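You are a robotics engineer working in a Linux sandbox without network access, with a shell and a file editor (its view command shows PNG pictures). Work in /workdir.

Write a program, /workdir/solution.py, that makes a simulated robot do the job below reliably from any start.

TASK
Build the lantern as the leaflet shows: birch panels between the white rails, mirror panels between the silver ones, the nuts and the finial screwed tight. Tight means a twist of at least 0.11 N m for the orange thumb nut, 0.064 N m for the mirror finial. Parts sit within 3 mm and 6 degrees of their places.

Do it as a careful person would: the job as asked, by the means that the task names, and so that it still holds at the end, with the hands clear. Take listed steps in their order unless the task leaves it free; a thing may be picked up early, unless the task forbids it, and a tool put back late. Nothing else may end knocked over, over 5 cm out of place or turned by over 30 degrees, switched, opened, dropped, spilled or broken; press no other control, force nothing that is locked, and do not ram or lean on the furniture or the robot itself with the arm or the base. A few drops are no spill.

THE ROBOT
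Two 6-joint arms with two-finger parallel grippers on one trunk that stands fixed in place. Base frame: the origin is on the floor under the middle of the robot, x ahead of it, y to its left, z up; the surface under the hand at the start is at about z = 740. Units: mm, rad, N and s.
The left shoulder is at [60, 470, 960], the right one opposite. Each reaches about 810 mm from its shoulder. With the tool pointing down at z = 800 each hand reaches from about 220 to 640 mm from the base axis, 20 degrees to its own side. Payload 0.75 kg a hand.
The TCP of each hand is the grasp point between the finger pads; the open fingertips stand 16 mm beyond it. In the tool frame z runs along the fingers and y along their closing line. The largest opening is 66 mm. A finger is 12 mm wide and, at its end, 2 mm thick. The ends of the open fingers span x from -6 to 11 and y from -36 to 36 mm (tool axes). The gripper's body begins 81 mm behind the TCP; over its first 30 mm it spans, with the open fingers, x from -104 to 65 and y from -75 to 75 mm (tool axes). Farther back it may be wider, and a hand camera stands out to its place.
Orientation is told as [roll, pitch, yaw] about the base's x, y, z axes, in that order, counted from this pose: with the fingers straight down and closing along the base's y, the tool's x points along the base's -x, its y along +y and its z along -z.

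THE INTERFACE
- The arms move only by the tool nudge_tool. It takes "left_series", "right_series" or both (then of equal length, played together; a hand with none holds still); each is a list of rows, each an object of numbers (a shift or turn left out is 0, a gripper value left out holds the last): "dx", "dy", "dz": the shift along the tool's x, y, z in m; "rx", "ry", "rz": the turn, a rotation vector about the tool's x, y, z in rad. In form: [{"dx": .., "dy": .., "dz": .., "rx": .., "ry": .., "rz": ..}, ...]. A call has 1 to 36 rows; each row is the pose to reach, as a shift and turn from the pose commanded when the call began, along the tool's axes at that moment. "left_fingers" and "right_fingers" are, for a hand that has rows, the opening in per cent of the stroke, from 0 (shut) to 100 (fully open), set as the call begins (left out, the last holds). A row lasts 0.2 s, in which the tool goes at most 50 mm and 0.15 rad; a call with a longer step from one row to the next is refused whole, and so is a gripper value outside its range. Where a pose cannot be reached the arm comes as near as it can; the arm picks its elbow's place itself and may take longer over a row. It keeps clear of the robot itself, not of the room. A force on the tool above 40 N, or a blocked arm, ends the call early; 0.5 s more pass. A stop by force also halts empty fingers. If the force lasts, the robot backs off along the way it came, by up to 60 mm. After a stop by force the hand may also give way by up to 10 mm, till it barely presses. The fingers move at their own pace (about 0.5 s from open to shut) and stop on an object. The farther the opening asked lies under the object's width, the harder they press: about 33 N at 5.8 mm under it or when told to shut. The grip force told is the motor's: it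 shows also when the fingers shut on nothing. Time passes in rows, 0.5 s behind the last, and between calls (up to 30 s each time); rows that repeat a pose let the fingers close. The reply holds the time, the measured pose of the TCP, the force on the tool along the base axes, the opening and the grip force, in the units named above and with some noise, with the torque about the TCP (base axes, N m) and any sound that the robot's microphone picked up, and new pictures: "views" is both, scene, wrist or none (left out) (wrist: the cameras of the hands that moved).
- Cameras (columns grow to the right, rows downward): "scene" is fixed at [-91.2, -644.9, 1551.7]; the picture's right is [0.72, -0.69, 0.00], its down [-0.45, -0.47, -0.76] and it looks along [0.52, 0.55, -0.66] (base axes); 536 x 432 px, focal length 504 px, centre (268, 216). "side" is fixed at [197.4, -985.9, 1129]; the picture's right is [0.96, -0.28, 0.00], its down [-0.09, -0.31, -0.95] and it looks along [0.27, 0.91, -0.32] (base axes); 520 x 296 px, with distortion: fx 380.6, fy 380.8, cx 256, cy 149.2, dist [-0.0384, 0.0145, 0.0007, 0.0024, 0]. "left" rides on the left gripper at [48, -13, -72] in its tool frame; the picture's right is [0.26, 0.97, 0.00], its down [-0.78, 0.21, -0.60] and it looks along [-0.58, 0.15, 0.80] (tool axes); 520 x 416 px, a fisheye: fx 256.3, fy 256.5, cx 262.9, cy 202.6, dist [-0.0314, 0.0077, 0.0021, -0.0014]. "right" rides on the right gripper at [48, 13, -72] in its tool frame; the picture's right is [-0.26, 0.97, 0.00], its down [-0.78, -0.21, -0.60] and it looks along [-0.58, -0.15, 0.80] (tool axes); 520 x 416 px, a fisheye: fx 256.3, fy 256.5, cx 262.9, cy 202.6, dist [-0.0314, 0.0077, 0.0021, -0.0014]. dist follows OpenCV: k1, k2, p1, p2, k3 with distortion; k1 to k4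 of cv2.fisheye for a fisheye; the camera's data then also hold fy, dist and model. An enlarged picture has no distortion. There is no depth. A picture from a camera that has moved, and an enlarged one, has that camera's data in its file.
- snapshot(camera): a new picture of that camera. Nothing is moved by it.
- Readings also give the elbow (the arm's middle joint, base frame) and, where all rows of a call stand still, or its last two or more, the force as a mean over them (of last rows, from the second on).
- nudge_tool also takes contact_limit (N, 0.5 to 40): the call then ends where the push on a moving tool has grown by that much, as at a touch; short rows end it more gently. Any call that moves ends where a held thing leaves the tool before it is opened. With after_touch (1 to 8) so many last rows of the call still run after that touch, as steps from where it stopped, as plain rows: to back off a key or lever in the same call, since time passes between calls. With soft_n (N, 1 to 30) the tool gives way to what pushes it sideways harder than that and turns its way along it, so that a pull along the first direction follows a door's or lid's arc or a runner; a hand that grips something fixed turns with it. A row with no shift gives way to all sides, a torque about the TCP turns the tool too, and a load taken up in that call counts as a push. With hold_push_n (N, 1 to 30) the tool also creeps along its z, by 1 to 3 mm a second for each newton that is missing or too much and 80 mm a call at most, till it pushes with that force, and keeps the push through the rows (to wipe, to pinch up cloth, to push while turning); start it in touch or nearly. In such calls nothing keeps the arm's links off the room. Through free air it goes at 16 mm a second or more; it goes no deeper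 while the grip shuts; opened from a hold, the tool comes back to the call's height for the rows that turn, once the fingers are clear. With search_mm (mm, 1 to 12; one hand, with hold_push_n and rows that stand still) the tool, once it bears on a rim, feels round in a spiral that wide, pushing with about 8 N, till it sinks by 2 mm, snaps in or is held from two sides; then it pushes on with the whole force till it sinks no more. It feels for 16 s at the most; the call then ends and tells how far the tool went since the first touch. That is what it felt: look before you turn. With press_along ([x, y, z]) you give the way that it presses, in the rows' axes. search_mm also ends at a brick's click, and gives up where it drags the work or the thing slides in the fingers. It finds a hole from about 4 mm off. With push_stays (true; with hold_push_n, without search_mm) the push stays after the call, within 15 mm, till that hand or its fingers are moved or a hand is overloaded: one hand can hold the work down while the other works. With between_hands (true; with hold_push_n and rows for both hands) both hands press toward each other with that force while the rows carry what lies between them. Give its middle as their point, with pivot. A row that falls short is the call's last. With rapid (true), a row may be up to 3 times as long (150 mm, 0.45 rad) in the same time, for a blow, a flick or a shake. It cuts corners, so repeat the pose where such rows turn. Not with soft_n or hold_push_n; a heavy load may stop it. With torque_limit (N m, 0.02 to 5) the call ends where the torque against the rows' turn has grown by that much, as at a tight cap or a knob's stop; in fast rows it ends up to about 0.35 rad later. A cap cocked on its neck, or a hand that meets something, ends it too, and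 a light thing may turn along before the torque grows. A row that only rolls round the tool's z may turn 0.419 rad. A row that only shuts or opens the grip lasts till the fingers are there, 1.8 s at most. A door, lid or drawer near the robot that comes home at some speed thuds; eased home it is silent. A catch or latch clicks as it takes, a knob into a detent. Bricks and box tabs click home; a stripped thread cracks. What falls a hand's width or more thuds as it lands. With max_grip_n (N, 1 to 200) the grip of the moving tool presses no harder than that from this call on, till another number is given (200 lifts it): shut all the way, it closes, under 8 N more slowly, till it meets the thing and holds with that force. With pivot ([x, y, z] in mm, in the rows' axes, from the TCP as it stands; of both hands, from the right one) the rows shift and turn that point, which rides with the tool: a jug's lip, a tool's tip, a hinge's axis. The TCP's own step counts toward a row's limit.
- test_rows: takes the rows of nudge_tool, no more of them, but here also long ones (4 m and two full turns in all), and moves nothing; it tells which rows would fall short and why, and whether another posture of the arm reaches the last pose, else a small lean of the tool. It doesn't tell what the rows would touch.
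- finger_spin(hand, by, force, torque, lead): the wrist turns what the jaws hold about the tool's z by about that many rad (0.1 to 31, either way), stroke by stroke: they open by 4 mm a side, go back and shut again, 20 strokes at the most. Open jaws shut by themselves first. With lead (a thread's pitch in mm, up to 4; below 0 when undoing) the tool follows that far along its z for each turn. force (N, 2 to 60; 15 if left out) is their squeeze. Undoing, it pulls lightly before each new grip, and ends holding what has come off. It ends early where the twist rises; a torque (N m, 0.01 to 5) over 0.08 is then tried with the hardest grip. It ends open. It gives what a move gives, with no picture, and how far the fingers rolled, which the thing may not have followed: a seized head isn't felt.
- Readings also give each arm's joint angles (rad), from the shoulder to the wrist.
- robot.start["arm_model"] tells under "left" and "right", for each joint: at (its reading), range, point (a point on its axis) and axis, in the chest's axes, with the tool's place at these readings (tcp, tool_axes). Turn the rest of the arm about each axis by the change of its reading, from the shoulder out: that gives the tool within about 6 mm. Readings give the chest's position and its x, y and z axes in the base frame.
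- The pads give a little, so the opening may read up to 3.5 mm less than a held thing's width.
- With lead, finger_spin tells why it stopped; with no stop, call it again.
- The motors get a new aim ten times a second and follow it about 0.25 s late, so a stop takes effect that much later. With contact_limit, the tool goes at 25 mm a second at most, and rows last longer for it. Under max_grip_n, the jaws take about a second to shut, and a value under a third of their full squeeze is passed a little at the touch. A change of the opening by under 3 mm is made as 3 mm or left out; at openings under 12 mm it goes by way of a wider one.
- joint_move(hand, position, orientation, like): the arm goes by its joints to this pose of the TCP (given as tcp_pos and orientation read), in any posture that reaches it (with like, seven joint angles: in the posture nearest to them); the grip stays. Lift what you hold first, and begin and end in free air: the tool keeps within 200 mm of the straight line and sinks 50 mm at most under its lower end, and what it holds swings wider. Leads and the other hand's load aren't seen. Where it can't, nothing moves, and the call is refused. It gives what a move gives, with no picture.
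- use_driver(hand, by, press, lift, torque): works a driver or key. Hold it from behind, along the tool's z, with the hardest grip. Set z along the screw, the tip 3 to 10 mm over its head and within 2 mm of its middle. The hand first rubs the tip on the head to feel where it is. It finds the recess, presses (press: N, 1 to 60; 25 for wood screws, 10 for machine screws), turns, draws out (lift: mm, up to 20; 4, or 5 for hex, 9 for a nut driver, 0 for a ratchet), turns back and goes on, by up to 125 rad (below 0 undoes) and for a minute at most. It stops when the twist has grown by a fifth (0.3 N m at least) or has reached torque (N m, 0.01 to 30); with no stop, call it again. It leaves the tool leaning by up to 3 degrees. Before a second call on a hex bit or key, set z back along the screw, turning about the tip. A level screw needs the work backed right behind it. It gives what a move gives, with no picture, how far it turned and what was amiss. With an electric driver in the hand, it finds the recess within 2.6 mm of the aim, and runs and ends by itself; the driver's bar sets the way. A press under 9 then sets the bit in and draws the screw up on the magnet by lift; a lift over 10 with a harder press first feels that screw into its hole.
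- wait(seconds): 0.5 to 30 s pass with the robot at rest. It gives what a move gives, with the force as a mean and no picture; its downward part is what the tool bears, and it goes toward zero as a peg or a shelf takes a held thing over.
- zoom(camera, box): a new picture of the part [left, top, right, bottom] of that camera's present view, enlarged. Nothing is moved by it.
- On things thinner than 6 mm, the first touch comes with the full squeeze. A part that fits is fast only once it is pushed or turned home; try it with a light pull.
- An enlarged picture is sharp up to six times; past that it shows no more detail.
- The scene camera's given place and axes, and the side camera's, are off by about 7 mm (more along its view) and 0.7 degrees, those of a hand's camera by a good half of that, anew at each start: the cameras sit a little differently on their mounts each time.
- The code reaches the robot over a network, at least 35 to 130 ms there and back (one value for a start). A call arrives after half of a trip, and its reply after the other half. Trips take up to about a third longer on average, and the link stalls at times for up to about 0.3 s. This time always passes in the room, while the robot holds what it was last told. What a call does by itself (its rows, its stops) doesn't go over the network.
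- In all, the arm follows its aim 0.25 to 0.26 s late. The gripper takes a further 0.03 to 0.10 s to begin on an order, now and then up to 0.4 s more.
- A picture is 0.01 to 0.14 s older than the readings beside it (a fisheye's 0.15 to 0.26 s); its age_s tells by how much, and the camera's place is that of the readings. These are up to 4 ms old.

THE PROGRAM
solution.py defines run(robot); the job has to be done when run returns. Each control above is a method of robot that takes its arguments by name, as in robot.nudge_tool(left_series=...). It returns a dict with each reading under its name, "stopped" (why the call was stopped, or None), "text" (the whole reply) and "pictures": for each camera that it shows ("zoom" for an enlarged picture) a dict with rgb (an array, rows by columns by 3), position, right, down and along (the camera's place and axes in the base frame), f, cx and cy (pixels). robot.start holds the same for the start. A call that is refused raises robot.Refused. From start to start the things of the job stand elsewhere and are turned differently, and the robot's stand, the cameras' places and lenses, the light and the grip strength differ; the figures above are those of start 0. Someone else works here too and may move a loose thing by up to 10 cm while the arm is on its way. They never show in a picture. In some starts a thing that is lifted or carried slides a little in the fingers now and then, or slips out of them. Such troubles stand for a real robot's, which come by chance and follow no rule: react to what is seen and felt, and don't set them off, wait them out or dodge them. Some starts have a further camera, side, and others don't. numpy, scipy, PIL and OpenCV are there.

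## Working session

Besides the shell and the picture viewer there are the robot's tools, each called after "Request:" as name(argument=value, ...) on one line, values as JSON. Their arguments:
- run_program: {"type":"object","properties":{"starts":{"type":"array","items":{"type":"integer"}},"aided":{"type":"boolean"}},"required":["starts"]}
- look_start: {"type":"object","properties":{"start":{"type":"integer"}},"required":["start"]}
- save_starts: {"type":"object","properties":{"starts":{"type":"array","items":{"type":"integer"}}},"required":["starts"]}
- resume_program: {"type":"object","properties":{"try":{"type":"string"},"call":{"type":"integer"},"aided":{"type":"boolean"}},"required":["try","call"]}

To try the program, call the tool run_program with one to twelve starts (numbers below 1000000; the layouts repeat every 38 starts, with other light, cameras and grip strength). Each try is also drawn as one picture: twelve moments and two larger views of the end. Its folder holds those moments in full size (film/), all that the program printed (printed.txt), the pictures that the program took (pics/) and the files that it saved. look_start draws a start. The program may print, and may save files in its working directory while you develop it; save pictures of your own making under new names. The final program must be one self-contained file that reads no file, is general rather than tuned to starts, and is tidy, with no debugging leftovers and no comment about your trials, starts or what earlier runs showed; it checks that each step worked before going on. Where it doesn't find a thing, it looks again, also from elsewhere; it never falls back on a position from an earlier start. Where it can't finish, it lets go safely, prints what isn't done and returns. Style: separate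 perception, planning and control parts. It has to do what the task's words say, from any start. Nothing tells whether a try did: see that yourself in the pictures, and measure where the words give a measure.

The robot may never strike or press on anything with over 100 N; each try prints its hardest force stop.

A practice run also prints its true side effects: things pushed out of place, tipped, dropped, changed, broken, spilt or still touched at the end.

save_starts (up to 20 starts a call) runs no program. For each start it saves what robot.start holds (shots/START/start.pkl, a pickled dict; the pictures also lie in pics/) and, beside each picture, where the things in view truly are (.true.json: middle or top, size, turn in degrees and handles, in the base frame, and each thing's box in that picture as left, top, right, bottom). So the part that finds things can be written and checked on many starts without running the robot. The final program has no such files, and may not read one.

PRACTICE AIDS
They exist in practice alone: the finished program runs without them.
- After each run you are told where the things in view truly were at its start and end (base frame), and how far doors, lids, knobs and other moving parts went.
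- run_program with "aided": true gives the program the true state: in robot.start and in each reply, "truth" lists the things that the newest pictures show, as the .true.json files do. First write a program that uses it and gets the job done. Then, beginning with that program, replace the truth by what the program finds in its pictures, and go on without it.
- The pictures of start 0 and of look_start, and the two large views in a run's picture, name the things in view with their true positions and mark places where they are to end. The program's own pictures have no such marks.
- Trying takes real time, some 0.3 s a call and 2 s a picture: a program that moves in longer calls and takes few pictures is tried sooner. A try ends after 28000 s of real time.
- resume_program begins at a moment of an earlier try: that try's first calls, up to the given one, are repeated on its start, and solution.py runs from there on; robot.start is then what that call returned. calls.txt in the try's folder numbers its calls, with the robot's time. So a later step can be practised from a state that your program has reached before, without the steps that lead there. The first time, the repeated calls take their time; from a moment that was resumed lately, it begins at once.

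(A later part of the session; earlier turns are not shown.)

```bash
cd /workdir && cat src/a_geometry.py src/b_robot.py src/d_kit.py
```

```text
"""Builds the lantern with two soft arms and their hand cameras.

The file has five parts: geometry, models (of the robot and of the kit),
perception, planning and control; the job itself is at the end.
Units are mm, rad, N and s. A pose is a 4 x 4 matrix; a twist is a shift and a
rotation vector in a pose's own axes.
"""
import copy
import itertools
from collections import Counter, namedtuple

import cv2
import numpy as np
from scipy.ndimage import gaussian_filter1d, maximum_filter
from scipy.spatial import ConvexHull

DEG = np.pi / 180


# ======================================================================
# Geometry
# ======================================================================

def shift(x=0., y=0., z=0.):
    return np.array([[1., 0, 0, x], [0, 1, 0, y], [0, 0, 1, z], [0, 0, 0, 1]])


def turn_x(angle):
    c, s = np.cos(angle), np.sin(angle)
    return np.array([[1., 0, 0, 0], [0, c, -s, 0], [0, s, c, 0], [0, 0, 0, 1]])


def turn_y(angle):
    c, s = np.cos(angle), np.sin(angle)
    return np.array([[c, 0, s, 0], [0, 1., 0, 0], [-s, 0, c, 0], [0, 0, 0, 1]])


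def turn_z(angle):
    c, s = np.cos(angle), np.sin(angle)
    return np.array([[c, -s, 0, 0], [s, c, 0, 0], [0, 0, 1., 0], [0, 0, 0, 1]])


def from_twist(twist):
    pose = shift(*twist[:3])
    pose[:3, :3] = cv2.Rodrigues(np.array(twist[3:], float))[0]
    return pose


def to_twist(pose):
    """The shift and the rotation vector of a pose, exact also for tiny turns."""
    r = pose[:3, :3]
    sine = np.array([r[2, 1] - r[1, 2], r[0, 2] - r[2, 0], r[1, 0] - r[0, 1]]) / 2
    size, cosine = np.linalg.norm(sine), (np.trace(r) - 1) / 2
    if cosine < -0.999:
        return np.r_[pose[:3, 3], cv2.Rodrigues(r.copy())[0].ravel()]
    return np.r_[pose[:3, 3], sine * np.arctan2(size, cosine) / max(size, 1e-12)]


def inverse(pose):
    result = np.eye(4)
    result[:3, :3] = pose[:3, :3].T
    result[:3, 3] = -pose[:3, :3].T @ pose[:3, 3]
    return result


def adjoint(pose):
    """Carries a twist from a pose's own axes to those that the pose is given in."""
    result = np.zeros((6, 6))
    result[:3, :3] = result[3:, 3:] = pose[:3, :3]
    result[:3, 3:] = np.cross(pose[:3, 3], pose[:3, :3].T).T
    return result


def carry(pose, cov):
    """Carries the covariance of a twist as `adjoint` carries the twist."""
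    a = adjoint(pose)
    return a @ cov @ a.T


def spread(shifts, turns):
    """The covariance of a twist from its deviations in mm and in degrees."""
    return np.diag(np.r_[np.ones(3) * shifts, np.ones(3) * turns * DEG] ** 2)


def apply(pose, points):
    return np.asarray(points, float) @ pose[:3, :3].T + pose[:3, 3]


def blend(start, end, share):
    return start @ from_twist(to_twist(inverse(start) @ end) * share)


def gap(a, b):
    """How far two poses are apart: distance and angle."""
    twist = to_twist(inverse(a) @ b)
    return np.linalg.norm(twist[:3]), np.linalg.norm(twist[3:])


def heading(vector):
    return np.arctan2(vector[1], vector[0])


def levelled(pose, height=None):
    """A pose set upright, and at another height if one is given."""
    return shift(*pose[:2, 3], pose[2, 3] if height is None else height) @ turn_z(heading(pose[:2, 0]))


def corners(count, radius, z, start=0.):
    angles = start + np.arange(count) * 2 * np.pi / count
    return np.c_[radius * np.cos(angles), radius * np.sin(angles), np.full(count, float(z))]


def prism(count, radius, low, high, start=0.):
    return np.vstack([corners(count, radius, low, start), corners(count, radius, high, start)])


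def box(xs, ys, zs):
    return np.array(list(itertools.product(xs, ys, zs)), float)


def surface(hull, step=5.):
    """Points spread over a convex body's surface."""
    points = []
    for a, b, c in hull[ConvexHull(hull).simplices]:
        count = int(max(np.linalg.norm([a - b, b - c, c - a], axis=1)) / step * 2) + 1
        u, v = np.mgrid[:count + 1, :count + 1].reshape(2, -1, 1) / count
        points.append((a + u * (b - a) + v * (c - a))[(u + v).ravel() < 1.001])
    points = np.vstack([hull, *points])
    return points[np.unique(np.floor(points / step), axis=0, return_index=True)[1]]


class Solids:
    """A set of convex bodies, each given by its corners and kept as its planes."""

    def __init__(self, planes, points):
        self.planes, self.points = planes, points

    @classmethod
    def of(cls, hulls):
        return cls.join([cls(np.unique(ConvexHull(h).equations.round(4), axis=0)[None], h) for h in hulls])

    @classmethod
    def join(cls, sets):
        slots = np.arange(max(s.planes.shape[1] for s in sets))
        return cls(np.concatenate([s.planes[:, slots % s.planes.shape[1]] for s in sets]),
                   np.vstack([s.points for s in sets]))

    def at(self, pose):
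        return Solids(self.planes @ inverse(pose), apply(pose, self.points))

    def grown(self, margin):
        return Solids(self.planes - [0, 0, 0, margin], self.points)

    def distance(self, points):
        """A lower bound of each point's distance from the nearest body."""
        heights = self.planes.reshape(-1, 4) @ np.c_[points, np.ones(len(points))].T
        return heights.reshape(*self.planes.shape[:2], -1).max(1).min(0)

    def hide(self, eye, points):
        """Which of the points lie behind a body, seen from the eye."""
        start = (self.planes @ np.r_[eye, 1.]).astype(np.float32)[..., None]
        rate = (self.planes[..., :3] @ (points - eye).T).astype(np.float32)
        cross = -start / np.where(np.abs(rate) < 1e-6, 1e-6, rate)
        enter = np.where(rate <= -1e-6, cross, 0).max(1)
        leave = np.where(rate > -1e-6, cross, 1).min(1)
        return ((enter < np.minimum(leave, 1)) & (enter > 0)).any(0)


# ======================================================================
# Models: the robot
# ======================================================================

SIDES = ("left", "right")
SIGN = {"left": -1., "right": 1.}
SHOULDER = {side: np.array([60., -470 * SIGN[side], 960]) for side in SIDES}
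ELBOW_OFFSET, LINK, HAND = 59.55, 300., 199.8
JOINT_LOW = np.array([-2.9, -1.7, 0.4, -2.9, 0.25, -2.9])
JOINT_HIGH = np.array([2.9, 1.23, 2.8, 2.9, 2.1, 2.9])
LEVERS = np.array([650., 650, 500, 230, 230, 110])
TOOL_DOWN = np.diag([-1., 1., -1., 1.])
STROKE, FULL_GRIP = 66., 200.
FINGERTIP = 18.5
PAD = np.array([3., 0., 14.])


def lean(azimuth, tilt, roll=0.):
    """The tool's orientation with the fingers tilted from straight down toward an azimuth."""
    return turn_z(azimuth) @ turn_y(-tilt) @ TOOL_DOWN @ turn_z(roll)


def chain(side, q):
    """The joints' axes, a point on each, and the pose of the tool."""
    sign = SIGN[side]
    steps = (turn_z(sign * q[0]), turn_y(q[1]), shift(ELBOW_OFFSET, 0, LINK) @ turn_y(q[2]),
             shift(z=LINK) @ turn_z(sign * q[3]), turn_y(q[4]), turn_z(sign * q[5]))
    pose, axes, points = shift(*SHOULDER[side]), [], []
    for step, column in zip(steps, (2, 1, 1, 2, 1, 2)):
        pose = pose @ step
        axes.append(pose[:3, column] * (sign if column == 2 else 1))
        points.append(pose[:3, 3])
    return np.array(axes), np.array(points), pose @ shift(z=HAND)


def forward(side, q):
    return chain(side, q)[2]


def jacobian(side, q):
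    """The tool's twist, in its own axes, for a turn of each joint."""
    axes, points, tool = chain(side, q)
    return np.r_[(np.cross(axes, tool[:3, 3] - points) @ tool[:3, :3]).T, (axes @ tool[:3, :3]).T]


def backward(side, tool):
    """The joint angles for a pose of the tool, elbow up; None out of reach."""
    wrist = tool[:3, 3] - HAND * tool[:3, 2] - SHOULDER[side]
    upper, kink = np.hypot(ELBOW_OFFSET, LINK), np.arctan2(ELBOW_OFFSET, LINK)
    cosine = (wrist @ wrist - upper ** 2 - LINK ** 2) / (2 * upper * LINK)
    if abs(cosine) > 1:
        return None
    bend, waist = np.arccos(cosine), heading(wrist)
    shoulder = (np.arctan2(np.hypot(*wrist[:2]), wrist[2]) - kink
                - np.arctan2(LINK * np.sin(bend), upper + LINK * cosine))
    rest = (turn_z(waist) @ turn_y(shoulder + bend + kink)).T @ tool
    sign = SIGN[side]
    return np.array([sign * waist, shoulder, bend + kink, sign * heading(rest[:2, 2]),
                     np.arccos(np.clip(rest[2, 2], -1, 1)), sign * np.arctan2(rest[2, 1], -rest[2, 0])])


def weight_torques(side, q):
    """The torque (N m) that the arm's own weight puts on each joint."""
    axes, points, tool = chain(side, q)
    elbow, wrist = points[2], points[3]
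    masses = np.array([0, 0.8, 0.35, 0.4, 0.15, 0.55])
    centres = np.array([points[0], (points[0] + elbow) / 2, elbow + (wrist - elbow) / 3,
                        elbow + (wrist - elbow) * 5 / 6, apply(tool, [0, 0, -147]), apply(tool, [-10, 0, -95])])
    beyond = np.cumsum(masses[::-1])[::-1, None]
    moments = np.cumsum((masses[:, None] * centres)[::-1], axis=0)[::-1] - beyond * points
    return 9.81e-3 * (moments[:, 0] * axes[:, 1] - moments[:, 1] * axes[:, 0])


def camera_mount(side):
    """Where a hand's camera is meant to sit in the tool's axes."""
    sign = SIGN[side]
    mount = shift(48.5, 13 * sign, -72)
    mount[:3, :3] = [[-.2549 * sign, -.776, -.5771], [.967, -.2038 * sign, -.153 * sign], [0, -.597, .8022]]
    u, _, v = np.linalg.svd(mount[:3, :3])
    mount[:3, :3] = u @ v
    return mount


FINGER_HULLS = [np.vstack([box((-2, 8), (0, 2), (FINGERTIP,)), box((-23.5, 20.5), (5.5, 28), (-43,))]),
                np.vstack([box((-24, 20), (2, 28), (-81, -41)), box((30,), (2, 28), (-64, -52))])]
PALM_HULLS = {side: [box((-35, 30), (-75, 75), (-110, -81)),
                     box((30, 66), (13 * SIGN[side] - 13, 13 * SIGN[side] + 13), (-102, -76)),
                     box((-112, -30), (-25, 25), (-147, -98)),
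                     box((-35, 35), (-45, 45), (-235, -110))] for side in SIDES}
FINGER = Solids.of(FINGER_HULLS)
PALM = {side: Solids.of(PALM_HULLS[side]) for side in SIDES}
FINGER_SKIN = np.vstack([surface(hull, 10.) for hull in FINGER_HULLS])
PALM_SKIN = {side: np.vstack([surface(hull, 14.) for hull in PALM_HULLS[side]]) for side in SIDES}


def fingers(opening):
    one = FINGER.at(shift(y=opening / 2))
    return Solids.join([one, one.at(np.diag([1., -1, 1, 1]))])


def hand_solids(side, opening):
    return Solids.join([fingers(opening), PALM[side]])


def hand_skin(side, opening):
    one = FINGER_SKIN + [0, opening / 2, 0]
    return np.vstack([one, one * [1, -1, 1], PALM_SKIN[side]])


# ======================================================================
# Models: the kit
#
# A part's axes have their origin in the middle of its underside. The base's
# are the world's: side k faces k * 60 degrees, and rod k stands 30 degrees
# further on. The even rods are the long, threaded ones.
# ======================================================================

SCALE = 1.008
PLATE_RADIUS, PLATE_TOP = 83. * SCALE, 14.
RAILS = np.array([(49.59, 53.37), (58.52, 62.32)]) * SCALE
SLOT = RAILS.mean()
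RAIL_HALF, RAIL_TOP = 20.97 * SCALE, 14 + 11.5 * SCALE
RING, RING_TOP = np.array([21.98, 25.9]) * SCALE, 14 + 8.73 * SCALE
ROD_CIRCLE, ROD_RADIUS = 64.61 * SCALE, 3.
ROD_TOPS = (14 + 111.2 * SCALE, 14 + 50.46 * SCALE) * 3
RODS = corners(6, ROD_CIRCLE, 0., 30 * DEG)


class Model:
    """A thing's shape: convex bodies, lasting edges, and upright cylinders whose outlines show."""

    def __init__(self, hulls, edges, cylinders=()):
        self.solids = Solids.of(hulls) if hulls else None
        self.skin = np.vstack([surface(h) for h in hulls]) if hulls else None
        self.lasting, self.cylinders = np.vstack(edges), cylinders

    def edges(self, eye):
        return np.vstack([self.lasting] + [flanks(eye, **cylinder) for cylinder in self.cylinders])


class Assembly:
    """Things at their poses, as one model."""

    def __init__(self, things):
        self.things, self.solids = things, Solids.join([thing.solids for thing in things])

    def edges(self, eye):
        return np.vstack([moved(thing.kind.edges(apply(inverse(thing.pose), eye)), thing.pose) for thing in self.things])


def rail_hulls(side):
    return [apply(turn_z(side * 60 * DEG), box(rail, (-RAIL_HALF, RAIL_HALF), (PLATE_TOP, RAIL_TOP)))
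            for rail in RAILS]


def rod_outline(rod, low=PLATE_TOP + 12, high=None):
    return dict(radius=ROD_RADIUS, low=low, high=high or ROD_TOPS[rod] - 2, centre=RODS[rod, :2], step=6.)


def base_model(rods):
    hulls = [prism(6, PLATE_RADIUS, 0, PLATE_TOP, 30 * DEG), prism(12, RING[1], PLATE_TOP, RING_TOP)]
    edges = [circle(-RING[0], RING_TOP, 1, 36), circle(RING[1], RING_TOP, 1, 36),
             polygon(corners(6, PLATE_RADIUS, PLATE_TOP, 30 * DEG), step=6.)]
    for side in range(6):
        hulls += rail_hulls(side)
        for near, far in RAILS:
            top = np.array([(near, -RAIL_HALF), (far, -RAIL_HALF), (far, RAIL_HALF), (near, RAIL_HALF)])
            edges.append(moved(polygon(np.c_[top, [RAIL_TOP] * 4], 1, 5.), turn_z(side * 60 * DEG)))
        if rods:
            hulls.append(prism(6, ROD_RADIUS, PLATE_TOP, ROD_TOPS[side]) + RODS[side])
    return Model(hulls, edges, [rod_outline(rod) for rod in range(6) if rods])


BASE, BARE_BASE = base_model(rods=True), base_model(rods=False)

Grasp = namedtuple("Grasp", "tool width cost")
# A way for a part to rest on a level top: its pose there, the outline by which it is searched for,
# and how many turns about the vertical leave it alike (0: any).
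Rest = namedtuple("Rest", "pose outline folds")
# A thread: its pitch, the degrees from where it catches to its seat, the twist that it needs, the grip for that.
Thread = namedtuple("Thread", "pitch turn twist grip")


class Kind(Model):
    """A kind of part: its shape, the turns about its axis that leave it alike, and how to hold it.

    Its first edges, and the others at their height, are its outline as it stands. A part that may
    topple has the sizes of its body along x, y and z, and one that `flips` is alike at both ends.
    """

    def __init__(self, name, shape, folds, grasps, body=None, flips=False, thread=None):
        super().__init__(*shape)
        self.name, self.folds, self.thread = name, folds, thread
        self.grasps = sorted(grasps, key=lambda grasp: grasp.cost)
        self.height, self.radius = self.skin[:, 2].max(), np.hypot(*self.skin[:, :2].T).max()
        self.turns = [turn_z(2 * np.pi * k / (folds or 24)) for k in range(folds or 24)]
        self.rests = [Rest(np.eye(4), self.lasting[self.lasting[:, 2] == self.lasting[0, 2]], folds)]
        if body:
            thick, wide, long = body
            outline = polygon(rectangle(long / 2, wide / 2, thick if folds else thick / 2))
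            self.rests.append(Rest(shift(z=thick / 2) @ turn_y(np.pi / 2) @ shift(z=-long / 2), outline, 1 + flips))
        ends = [np.eye(4), shift(z=self.height) @ turn_y(np.pi)][:1 + flips]
        self.lying_turns = [end @ turn_z(half) for end in ends for half in (0, np.pi)]


def grasps_at(point, width, azimuths=(0,), tilts=range(0, 71, 10), floor=1.5, cost=0.):
    """Grasps with the pads at a point, or as much higher as keeps the fingertips over a floor."""
    for azimuth, tilt, roll in itertools.product(azimuths, tilts, (0, 180)):
        tool = shift(*point) @ lean(azimuth * DEG, tilt * DEG, roll * DEG) @ shift(*-PAD)
        lift = max(0., floor - apply(tool, FINGER.points)[:, 2].min())
        yield Grasp(shift(z=lift) @ tool, width, cost + abs(tilt - 15) / 30 + (tilt / 55) ** 4 + roll / 150)


def rectangle(x, y, z):
    return np.array([(-x, -y, z), (x, -y, z), (x, y, z), (-x, y, z)], float)


def uprights(points, low, high, step):
    return [line((x, y, low), (x, y, high), (x, y, 0), 0, step) for x, y, _ in points]


def candle_kind():
    radius, top = 22., 52.4
    shape = ([prism(24, radius, 0, top), prism(6, 5.5, top, 74)], [circle(radius, top, 0, 36), circle(radius, 0, 0, 36)],
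             [dict(radius=radius, low=2, high=top - 2)])
    grasps = [*grasps_at((0, 0, 36), 2 * radius), *grasps_at((0, 0, 45), 2 * radius, cost=0.5)]
    return Kind("candle", shape, 0, grasps, (2 * radius, 2 * radius, top))


def post_kind():
    radius, top = 8., 94.
    shape = ([prism(16, radius, 0, top)], [circle(radius, top, 1), circle(-3.2, top, 1, 16), circle(radius, 0)],
             [dict(radius=radius, low=2, high=top - 2)])
    grasps = [*grasps_at((0, 0, 70), 2 * radius), *grasps_at((0, 0, 82), 2 * radius, cost=0.8)]
    return Kind("post", shape, 0, grasps, (2 * radius, 2 * radius, top), flips=True)


def panel_kind(name):
    """A panel is held by its faces, the nearer its corner the less gladly; lying flat, by its edges."""
    thick, half, top = 2.45, 22.9, 93.
    edges = [polygon(rectangle(thick, half, top), 1), polygon(rectangle(thick, half, 0))]
    edges += uprights(rectangle(thick, half, 0), 0, top, 4.)
    spots = ((0, 75, 0., range(0, 41, 10)), (0, 82, 0.6, range(0, 51, 10)), (12, 82, 1.2, range(0, 51, 10)),
             (0, 89, 2., range(40, 66, 5)), (12, 89, 2.5, range(40, 66, 5)),
             (0, 92, 4., (60, 65, 70)), (-6, 92, 4., (60, 65, 70)))
    grasps = [grasp for way in (1, -1) for along, z, cost, tilts in spots
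              for grasp in grasps_at((0, way * along, z), 2 * thick, (90 * way,), tilts, cost=cost)]
    for grasp in grasps_at((0, 0, 62), 2 * half, tilts=(55, 65, 75)):
        grasps.append(grasp._replace(tool=shift(x=thick - apply(grasp.tool, FINGER.points)[:, 0].max()) @ grasp.tool))
    shape = [box((-thick, thick), (-half, half), (0, top))], edges
    return Kind(name, shape, 2, grasps, (2 * thick, 2 * half, top), flips=True)


def frame_kind():
    top = 8.2
    outer, inner = corners(6, 83.2, 0, 30 * DEG), corners(6, 43.9, 0, 30 * DEG)
    hulls = [np.vstack([ring[[k - 1, k]] + [0, 0, z] for ring in (outer, inner) for z in (0, top)]) for k in range(6)]
    edges = [polygon(ring + [0, 0, z], step=5., hole=ring is inner) for ring in (outer, inner) for z in (top, 0)]
    edges += [moved(circle(-3.8, top, 0, 12), shift(*rod)) for rod in RODS[::2]]
    grasps = [grasp for side in (0, 60) for grasp in
              grasps_at(apply(turn_z(side * DEG), (55, 0, 0)), 34., (side + 90, side - 90), range(0, 51, 10), 1.2)]
    return Kind("frame", (hulls, edges), 3, grasps)


def roof_kind():
    eaves, ridge = corners(6, 52.1, 8.5, 30 * DEG), corners(6, 13.9, 28.6, 30 * DEG)
    knob, knob_top = 11.8, 39.8
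    hulls = [np.vstack([eaves, eaves - [0, 0, 3], ridge]), prism(6, 43., 0, 5.5, 30 * DEG),
             prism(16, knob, 28.6, knob_top), prism(6, 3., knob_top, 48.5)]
    edges = [polygon(eaves, step=5.), circle(knob, knob_top)]
    edges += [line(low, high, np.cross((0, 0, 1), low), 0, 5.) for low, high in zip(eaves, ridge)]
    return Kind("roof", (hulls, edges, [dict(radius=knob, low=30, high=39)]), 6,
                grasps_at((0, 0, 0), 2 * knob, (0, 15, 30, 45), floor=30.))


def nut_kind():
    radius, top = 10.75, 14.5
    shape = ([np.vstack([prism(24, radius, 0, top), corners(12, 4.5, 20.5)])],
             [circle(radius, top, 0, 36), circle(radius, 0, 0, 36)], [dict(radius=radius, low=1, high=top - 1, step=2.)])
    return Kind("nut", shape, 0, grasps_at((0, 0, 0), 21., tilts=(0, 10, 20, 30, 35, 40, 45, 50, 60, 70), floor=2.), (2 * radius, 2 * radius, top),
                thread=Thread(1., 2130, 0.11, FULL_GRIP))


def finial_kind():
    half, top = 12.2, 23.
    edges = [polygon(rectangle(half, half, top)), polygon(rectangle(10.8, 10.8, top - 0.01), 1, hole=True),
             polygon(rectangle(12, 12, 0))] + uprights(rectangle(12, 12, 0), 0, top, 3.)
    return Kind("finial", ([box((-half, half), (-half, half), (0, top))], edges), 4, grasps_at((0, 0, 9), 24., floor=3.),
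                thread=Thread(0.8, 2130, 0.064, 8.))


CANDLE, POST, FRAME, ROOF, NUT, FINIAL = (make() for make in
                                          (candle_kind, post_kind, frame_kind, roof_kind, nut_kind, finial_kind))
BIRCH, MIRROR = panel_kind("birch panel"), panel_kind("mirror panel")
PANELS = (BIRCH, MIRROR)
HOLDER = Model([box((-11, 11), (-24, 24), (0, 13))], [polygon(rectangle(11, 24, 13))])
KIT = {CANDLE: 1, POST: 6, BIRCH: 3, MIRROR: 3, FRAME: 1, NUT: 3, ROOF: 1, FINIAL: 1}

FLOOR = 15.8
POST_TOP = FLOOR + 94.8
FRAME_TOP = POST_TOP + 8.5
ROOF_FOOT = FRAME_TOP - 5.5
KNOB_TOP, STUD_TOP = ROOF_FOOT + 39.8, ROOF_FOOT + 48.5

# A place for a part: its pose there, the turns that do as well, and the way out as steps aside (along
# the part's x) and up. If something takes the part in, `mouth` is the height of the part's underside
# where the two first meet. `skews` are the angles by which a hand may stand askew there, and `drops`
# the heights from which the part may slide the rest of the way by itself. `on` is the kind of part
# that carries the place, if that isn't the base.
Place = namedtuple("Place", "kind pose turns way mouth skews drops on", defaults=[None, (0.,), (0.,), None])


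def seat(kind, pose, mouth, over=24., on=None):
    return Place(kind, pose, kind.turns, [(0, mouth - pose[2, 3] + over)], mouth, on=on)


def slot(kind, side):
    """A panel comes down beside the two posts and then goes in between them."""
    over = RAIL_TOP - FLOOR + 10
    return Place(kind, turn_z(side * 60 * DEG) @ shift(SLOT, 0, FLOOR), kind.turns,
                 [(0, over), (15, over), (15, POST_TOP - FLOOR + 16)], RAIL_TOP, drops=(0., 3., 6.))


def leaflet(white_sides):
    """The leaflet's steps in their order, each a list of places."""
    return [[seat(CANDLE, shift(z=FLOOR), RING_TOP, over=55.)],
            [seat(POST, shift(*RODS[rod, :2], FLOOR), ROD_TOPS[rod]) for rod in range(6)],
            [slot(BIRCH, side) for side in range(6) if side in white_sides],
            [slot(MIRROR, side) for side in range(6) if side not in white_sides],
            [seat(FRAME, shift(z=POST_TOP), ROD_TOPS[0])],
            [seat(NUT, shift(*RODS[rod, :2], FRAME_TOP), ROD_TOPS[rod]) for rod in (0, 2, 4)],
            [seat(ROOF, shift(z=ROOF_FOOT), FRAME_TOP, over=32., on=FRAME)],
            [seat(FINIAL, shift(z=KNOB_TOP), STUD_TOP, on=ROOF)]]
```

```bash
cd /workdir && cat src/c_edges.py src/e_vision.py src/f_calibration.py
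```

```text
# ======================================================================
# Models: edges
#
# An edge point is a row of place (3), tangent (3), outward direction (3) and
# shade: 1 where the thing is brighter than what lies outside, -1 where it is
# darker, 0 where it may be either.
# ======================================================================

def line(start, end, outward, shade=0, step=3.):
    start, end = np.array(start, float), np.array(end, float)
    length = np.linalg.norm(end - start)
    count = max(2, int(round(length / step)))
    places = start + np.outer((np.arange(count) + 0.7) / (count + 0.4), end - start)
    return np.c_[places, np.tile(np.r_[(end - start) / length, outward, shade], (count, 1))]


def circle(radius, z, shade=0, count=24):
    """The rim of a disc or, with a negative radius, of a hole."""
    out = corners(count, 1., 0., np.pi / count)
    return np.c_[out * abs(radius) + [0, 0, z], -out[:, 1], out[:, 0], out[:, 2],
                 out * np.sign(radius), np.full(count, shade)]


def polygon(points, shade=0, step=3., hole=False):
    """The rim of a level face whose corners go anticlockwise."""
    return np.vstack([line(a, b, np.cross(b - a, [0, 0, -1 if hole else 1]) / np.linalg.norm(b - a), shade, step)
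                      for a, b in zip(points, np.roll(points, -1, axis=0))])


def flanks(eye, radius, low, high, shade=0, centre=(0., 0.), step=3.):
    """The two outlines of an upright cylinder as an eye sees them."""
    away = np.array(centre) - eye[:2]
    half = np.arccos(min(radius / np.linalg.norm(away), 0.99))
    outs = [np.array([np.cos(a), np.sin(a)]) for a in (heading(-away) + half, heading(-away) - half)]
    return np.vstack([line((*(centre + radius * o), low), (*(centre + radius * o), high), (*o, 0), shade, step)
                      for o in outs])


def moved(edges, pose):
    turn = pose[:3, :3].T
    return np.c_[apply(pose, edges[:, :3]), edges[:, 3:6] @ turn, edges[:, 6:9] @ turn, edges[:, 9]]


def finger_edges(opening):
    """The outline of both fingers' ends as the hand's own camera sees it."""
    upper, lower = np.array([7.8, 0.68, FINGERTIP]), np.array([-1.58, 0., FINGERTIP - 2.33])
    one = np.vstack([line(upper, upper + (6.95, 16.16, -36), (0, 1, .3), -1, 2.),
                     line(lower, lower + (-12.96, 3.56, -36), (-1, -1, 0), -1, 2.),
                     line(upper, lower, (0, -1, .5), -1, 2.)])
    one = moved(one, shift(y=opening / 2))
    return np.vstack([one, moved(one, np.diag([1., -1, 1, 1]))])


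# ======================================================================
# Perception: pictures, and fitting a model's edges to them
# ======================================================================

class View:
    """A picture with its camera's pose, that pose's covariance and what may hide things in it."""

    FISHEYE_EDGE = 1.03

    def __init__(self, picture, pose=None, cov=None, blockers=None):
        self.rgb = cv2.GaussianBlur(picture["rgb"].astype(np.float32), (0, 0), 0.7)
        self.focal = np.array([picture["f"], picture.get("fy", picture["f"])])
        self.centre = np.array([picture["cx"], picture["cy"]]) - 0.5
        self.bend = picture["dist"] if picture.get("model") == "fisheye" else None
        self.pose, self.cov, self.blockers = pose, cov, blockers

    @property
    def eye(self):
        return self.pose[:3, 3]

    def among(self, *solids):
        """The same view with more that may hide things."""
        view = copy.copy(self)
        view.blockers = Solids.join([self.blockers, *solids])
        return view

    def pixels(self, local):
        """Where points given in the camera's axes lie in the picture."""
        if self.bend is None:
            return local[..., :2] / np.maximum(local[..., 2:], 1e-3) * self.focal + self.centre
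        radius = np.maximum(np.hypot(local[..., 0], local[..., 1]), 1e-9)
        angle = np.arctan2(radius, local[..., 2])
        bent = angle * np.polyval([*self.bend[3::-1], 1.], angle ** 2)
        return local[..., :2] * (bent / radius)[..., None] * self.focal + self.centre

    def covers(self, pixels, margin=4):
        size = np.array(self.rgb.shape[1::-1])
        inside = ((pixels > margin) & (pixels < size - 1 - margin)).all(-1)
        if self.bend is not None:
            inside &= np.linalg.norm((pixels - self.centre) / self.focal, axis=-1) < self.FISHEYE_EDGE
        return inside

    def sample(self, pixels):
        pixels = np.clip(pixels, -9, 9999).astype(np.float32)
        return cv2.remap(self.rgb, pixels[..., 0], pixels[..., 1], cv2.INTER_LINEAR,
                         borderMode=cv2.BORDER_REPLICATE)

    def sees(self, points):
        seen = self.covers(self.pixels(apply(inverse(self.pose), points)))
        if self.blockers is not None and seen.any():
            seen[seen] = ~self.blockers.hide(self.eye, points[seen])
        return seen

    def colours(self, points):
        """The colours at those of the points that are in sight."""
        points = points[self.sees(points)]
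        if not len(points):
            return np.zeros((0, 3))
        return self.sample(self.pixels(apply(inverse(self.pose), points))[None])[0]


class Trace:
    """How strong an edge there is along the normal of each of a model's edge points."""

    STEP = 0.5

    def __init__(self, view, pose, edges, cov, least=2.):
        to_camera = inverse(view.pose) @ pose
        local, turn = apply(to_camera, edges[:, :3]), to_camera[:3, :3]
        self.pixels = view.pixels(local)
        rates = np.stack([view.pixels(local + 0.01 * axis) - self.pixels for axis in turn.T], 2) / 0.01
        along = np.einsum("nij,nj->ni", rates, edges[:, 3:6])
        along /= np.linalg.norm(along, axis=1, keepdims=True) + 1e-9
        normal = along[:, ::-1] * [1, -1]
        normal *= np.where(np.einsum("ni,nij,nj->n", normal, rates, edges[:, 6:9]) < 0, -1, 1)[:, None]
        slope = np.einsum("ni,nij->nj", normal, rates)
        self.normal = normal
        self.jacobian = np.c_[slope, np.cross(edges[:, :3], slope)]
        self.scale = np.median(np.linalg.norm(slope, axis=1))
        deviation = np.sqrt(np.einsum("ni,ij,nj->n", self.jacobian, cov, self.jacobian))
        self.reach = float(np.clip(3 * np.percentile(deviation, 90), least, 60))
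        steps = np.arange(-np.ceil(self.reach) - 1.5, np.ceil(self.reach) + 1.6, self.STEP)
        spots = self.pixels[:, None] + steps[:, None] * normal[:, None]
        colours = sum(view.sample(spots + aside * along[:, None]) for aside in (-1.5, 0, 1.5)) / 3
        drop, shade = colours[:, :-2] - colours[:, 2:], edges[:, 9:]
        contrast = np.where(shade == 0, np.sqrt((drop ** 2).mean(2)), drop @ np.float32([.5, .3, .2]) * shade)
        brightness = colours[:, 1:-1].mean(2)
        self.strength = np.maximum(contrast, 0) * np.sqrt(150 / (brightness + 30))
        self.offsets = steps[1:-1]

    def appeal(self, blur):
        """Between 0 and 1 for each point and offset: is there an edge about here?"""
        score = self.strength ** 2 / (self.strength ** 2 + 7. ** 2)
        width = max(1, int(blur / self.STEP))
        score = gaussian_filter1d(maximum_filter(score, (1, width)), blur / self.STEP / 2, axis=1)
        return score - score.mean(1, keepdims=True)

    def nearest(self):
        """The offset and the weight of the most likely edge for each point."""
        left, middle, right = self.strength[:, :-2], self.strength[:, 1:-1], self.strength[:, 2:]
        peaks = (middle >= left) & (middle > right) & (middle > 2.5)
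        offsets = self.offsets[1:-1]
        score = np.where(peaks, np.sqrt(middle) * np.exp(-0.5 * (offsets / (0.7 * self.reach)) ** 2), 0)
        best = np.arange(len(score)), score.argmax(1)
        curve = np.minimum(left[best] - 2 * middle[best] + right[best], -1e-6)
        offset = offsets[best[1]] + np.clip(0.5 * (left[best] - right[best]) / curve, -1, 1) * self.STEP
        return offset, np.where(score[best] > 0, np.minimum(middle[best] / 12, 1), 0)


Fit = namedtuple("Fit", "pose cov information match count")


def visible_edges(model, pose, view):
    eye = apply(inverse(pose), view.eye)
    edges = model.edges(eye)
    if model.solids is not None:
        edges = edges[~model.solids.grown(-0.4).hide(eye, edges[:, :3])]
    return edges[view.sees(apply(pose, edges[:, :3]))]


def best_twist(traces, cov):
    """The twist under which the edges are best met, by a sampling search that narrows down."""
    random = np.random.default_rng(0)
    prior = np.linalg.inv(cov)
    mean, scatter = np.zeros(6), cov * 1.5
    for share in (5, 7, 10, 14, 20):
        twists = mean + random.standard_normal((500, 6)) @ np.linalg.cholesky(scatter).T
        twists[0] = mean
        score = -0.5 * np.einsum("ni,ij,nj->n", twists, prior, twists)
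        for trace in traces:
            appeal = trace.appeal(max(1.5, trace.reach / share))
            columns = np.rint((trace.jacobian @ twists.T - trace.offsets[0]) / trace.STEP).astype(int)
            columns = np.clip(columns, 0, appeal.shape[1] - 1)
            score += 0.4 * np.take_along_axis(appeal, columns, 1).sum(0)
        best = twists[np.argsort(-score)[:25]]
        mean, scatter = best[:8].mean(0), np.cov(best.T) * 1.3 + scatter * 0.08
    return mean


def fit(model, guess, cov, views):
    """The pose near a guess at which a model's edges lie best on the views' edges.

    Each view's camera may be off by its own covariance. The result also tells the share of
    the edge points in sight that met an edge, and how many there were.
    """
    prior = np.linalg.inv(cov)
    shown = [(view, visible_edges(model, guess, view)) for view in views]
    shown = [(view, edges) for view, edges in shown if len(edges) >= 6]
    if not shown:
        return Fit(guess, cov, np.zeros((6, 6)), 0., 0)
    doubts = [carry(inverse(guess) @ view.pose, view.cov) + spread(1e-3, 1e-4) for view, _ in shown]
    traces = [Trace(view, guess, edges, cov + doubt, 4.) for (view, edges), doubt in zip(shown, doubts)]
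    pose = guess @ from_twist(best_twist(traces, cov))
    widest = max(trace.reach for trace in traces)
    own = [np.zeros(6) for _ in shown]
    for round_, reach in enumerate((np.clip(widest / 5, 3.5, 8), 3.5, 2.5, 2.)):
        if round_ in (0, 2):
            sights = [visible_edges(model, pose, view) for view, _ in shown]
        found = []
        for index, (view, _) in enumerate(shown):
            if len(sights[index]):
                trace = Trace(view, pose @ from_twist(own[index]), sights[index], np.zeros((6, 6)), reach)
                offset, weight = trace.nearest()
                found.append((index, trace, offset + trace.jacobian @ own[index], weight))
        step, away = np.zeros(6), to_twist(inverse(guess) @ pose)
        for tolerance in (reach / 2, reach / 3, reach / 4):
            information, pull, couplings = np.zeros((6, 6)), np.zeros(6), []
            for index, trace, offset, weight in found:
                noise = max(tolerance, 0.5, 0.12 * trace.scale)
                rest = offset - trace.jacobian @ (step + own[index])
                weighted = trace.jacobian.T * (0.3 * weight / noise ** 2 / (1 + (rest / noise) ** 2 / 2) ** 2)
                hessian, gradient = weighted @ trace.jacobian, weighted @ offset
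                gain = np.linalg.inv(hessian + np.linalg.inv(doubts[index]))
                information += hessian - hessian @ gain @ hessian
                pull += gradient - hessian @ gain @ gradient
                couplings.append((index, gain @ gradient, gain @ hessian))
            step = np.linalg.solve(information + prior, pull - prior @ away)
            for index, alone, shared in couplings:
                own[index] = alone - shared @ step
        pose = pose @ from_twist(step)
    met = [(weight > 0.25) & (np.abs(offset - trace.jacobian @ (step + own[index])) < max(0.9, 0.25 * trace.scale))
           for index, trace, offset, weight in found]
    met = np.concatenate(met) if met else np.zeros(1)
    information = (information + information.T) / 2
    return Fit(pose, np.linalg.inv(information + prior), information, met.mean(), len(met))


def fit_again(first, model, guesses, cov, views):
    """The best of the fits from other guesses if it is clearly better than a first one, else that."""
    best = max((fit(model, guess, cov, views) for guess in guesses), key=lambda result: result.match)
    return best if best.match > first.match + 0.04 and best.count > 0.6 * first.count else first


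# ======================================================================
# Perception: where the hands and their cameras truly are
# ======================================================================

class Calibration:
    """Links the joints' readings to the world, whose axes are those of the lantern's base.

    For each arm it holds the readings' offsets, how far the links sag under their weight and
    how the camera sits; and it holds where the base stands. All follow by least squares from
    pictures of the base and of the fingers.
    """

    SAG = np.array([0., -0.8e-3, 0., 0., 0., 0.])
    ARM_DOUBT = np.r_[[0.06] * 6, 1e-5, 1e-3, 1.5e-3, 4e-3, 4e-3, 1e-5, [5.] * 3, [0.5 * DEG] * 3]
    BASE_DOUBT = np.array([60., 60., 4., 10 * DEG])
    BASE_SLIP = np.array([0.7, 0.7, 0., 0.3 * DEG])
    JOINT_NOISE = 0.8e-3

    def __init__(self, base):
        arm = np.r_[np.zeros(6), self.SAG, np.zeros(6)]
        self.start = np.r_[arm, arm, base[:3, 3], heading(base[:2, 0])]
        self.prior = np.diag(np.r_[self.ARM_DOUBT, self.ARM_DOUBT, self.BASE_DOUBT] ** -2.)
        self.base_sights, self.finger_sights = [], []
        self._adopt(self.start.copy(), np.linalg.inv(self.prior))

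    def _adopt(self, values, cov):
        self.values, self.cov = values, cov
        self.root = inverse(shift(*values[36:39]) @ turn_z(values[39]))
        self.mount = {side: camera_mount(side) @ from_twist(values[self._slots(side)][12:]) for side in SIDES}

    @staticmethod
    def _slots(side):
        return slice(0, 18) if side == "left" else slice(18, 36)

    def _error(self, side, q):
        values = self.values[self._slots(side)]
        return values[:6] + values[6:12] * weight_torques(side, q)

    def tool(self, side, q):
        return self.root @ forward(side, q + self._error(side, q))

    def camera(self, side, q):
        return self.tool(side, q) @ self.mount[side]

    def shoulder(self, side):
        return apply(self.root, SHOULDER[side])

    def readings(self, side, tool):
        """The joints' readings with which the tool truly is at a pose; None if there are none."""
        true = backward(side, inverse(self.root) @ tool)
        if true is None:
            return None
        return true - self._error(side, true - self.values[self._slots(side)][:6])

    def _linearised(self, side, q):
        """The camera's pose, how its twist follows the values, and the noise of that twist."""
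        camera = self.camera(side, q)
        joints = adjoint(inverse(self.mount[side])) @ jacobian(side, q + self._error(side, q))
        slopes = np.zeros((6, len(self.values)))
        slopes[:, self._slots(side)] = np.c_[joints, joints * weight_torques(side, q), np.eye(6)]
        to_camera = adjoint(inverse(camera))
        slopes[:, 36:39] = -to_camera[:, :3] @ self.root[:3, :3]
        slopes[:, 39] = -to_camera[:, 5]
        return camera, slopes, joints @ joints.T * self.JOINT_NOISE ** 2 + spread(0.15, 0.03)

    def camera_cov(self, side, q):
        _, slopes, noise = self._linearised(side, q)
        return slopes @ self.cov @ slopes.T + noise

    def saw_base(self, side, q, camera, information):
        """Takes in a camera's pose in the world, with the information of its twist."""
        self.base_sights.append((side, q, camera, information))
        self.solve()

    def saw_fingers(self, side, mount, information):
        self.finger_sights.append((side, mount, information))
        self.solve()

    def allow_slip(self):
        """Sums up what was seen so far, and allows that the base has since slipped in its nest."""
        self.cov[36:, 36:] += np.diag(self.BASE_SLIP ** 2)
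        self.start, self.prior = self.values.copy(), np.linalg.inv(self.cov)
        self.base_sights, self.finger_sights = [], []

    def solve(self):
        for _ in range(6):
            hessian, gradient = self.prior.copy(), self.prior @ (self.start - self.values)
            terms = []
            for side, q, seen, information in self.base_sights:
                camera, slopes, noise = self._linearised(side, q)
                terms.append((to_twist(inverse(camera) @ seen), slopes, information, noise))
            for side, seen, information in self.finger_sights:
                slopes = np.zeros((6, len(self.values)))
                slopes[:, self._slots(side)][:, 12:] = np.eye(6)
                terms.append((to_twist(inverse(self.mount[side]) @ seen), slopes, information, spread(0.1, 0.1)))
            for miss, slopes, information, noise in terms:
                weight = np.linalg.solve(np.eye(6) + information @ noise, information)
                unexplained = np.linalg.solve(np.eye(6) + weight @ slopes @ self.cov @ slopes.T, weight)
                weight = weight / (1 + miss @ unexplained @ miss / 30)
                hessian += slopes.T @ weight @ slopes
                gradient += slopes.T @ weight @ miss
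            step = np.linalg.solve(hessian, gradient)
            self._adopt(self.values + step, np.linalg.inv(hessian))
            if step @ hessian @ step < 4:
                break
```

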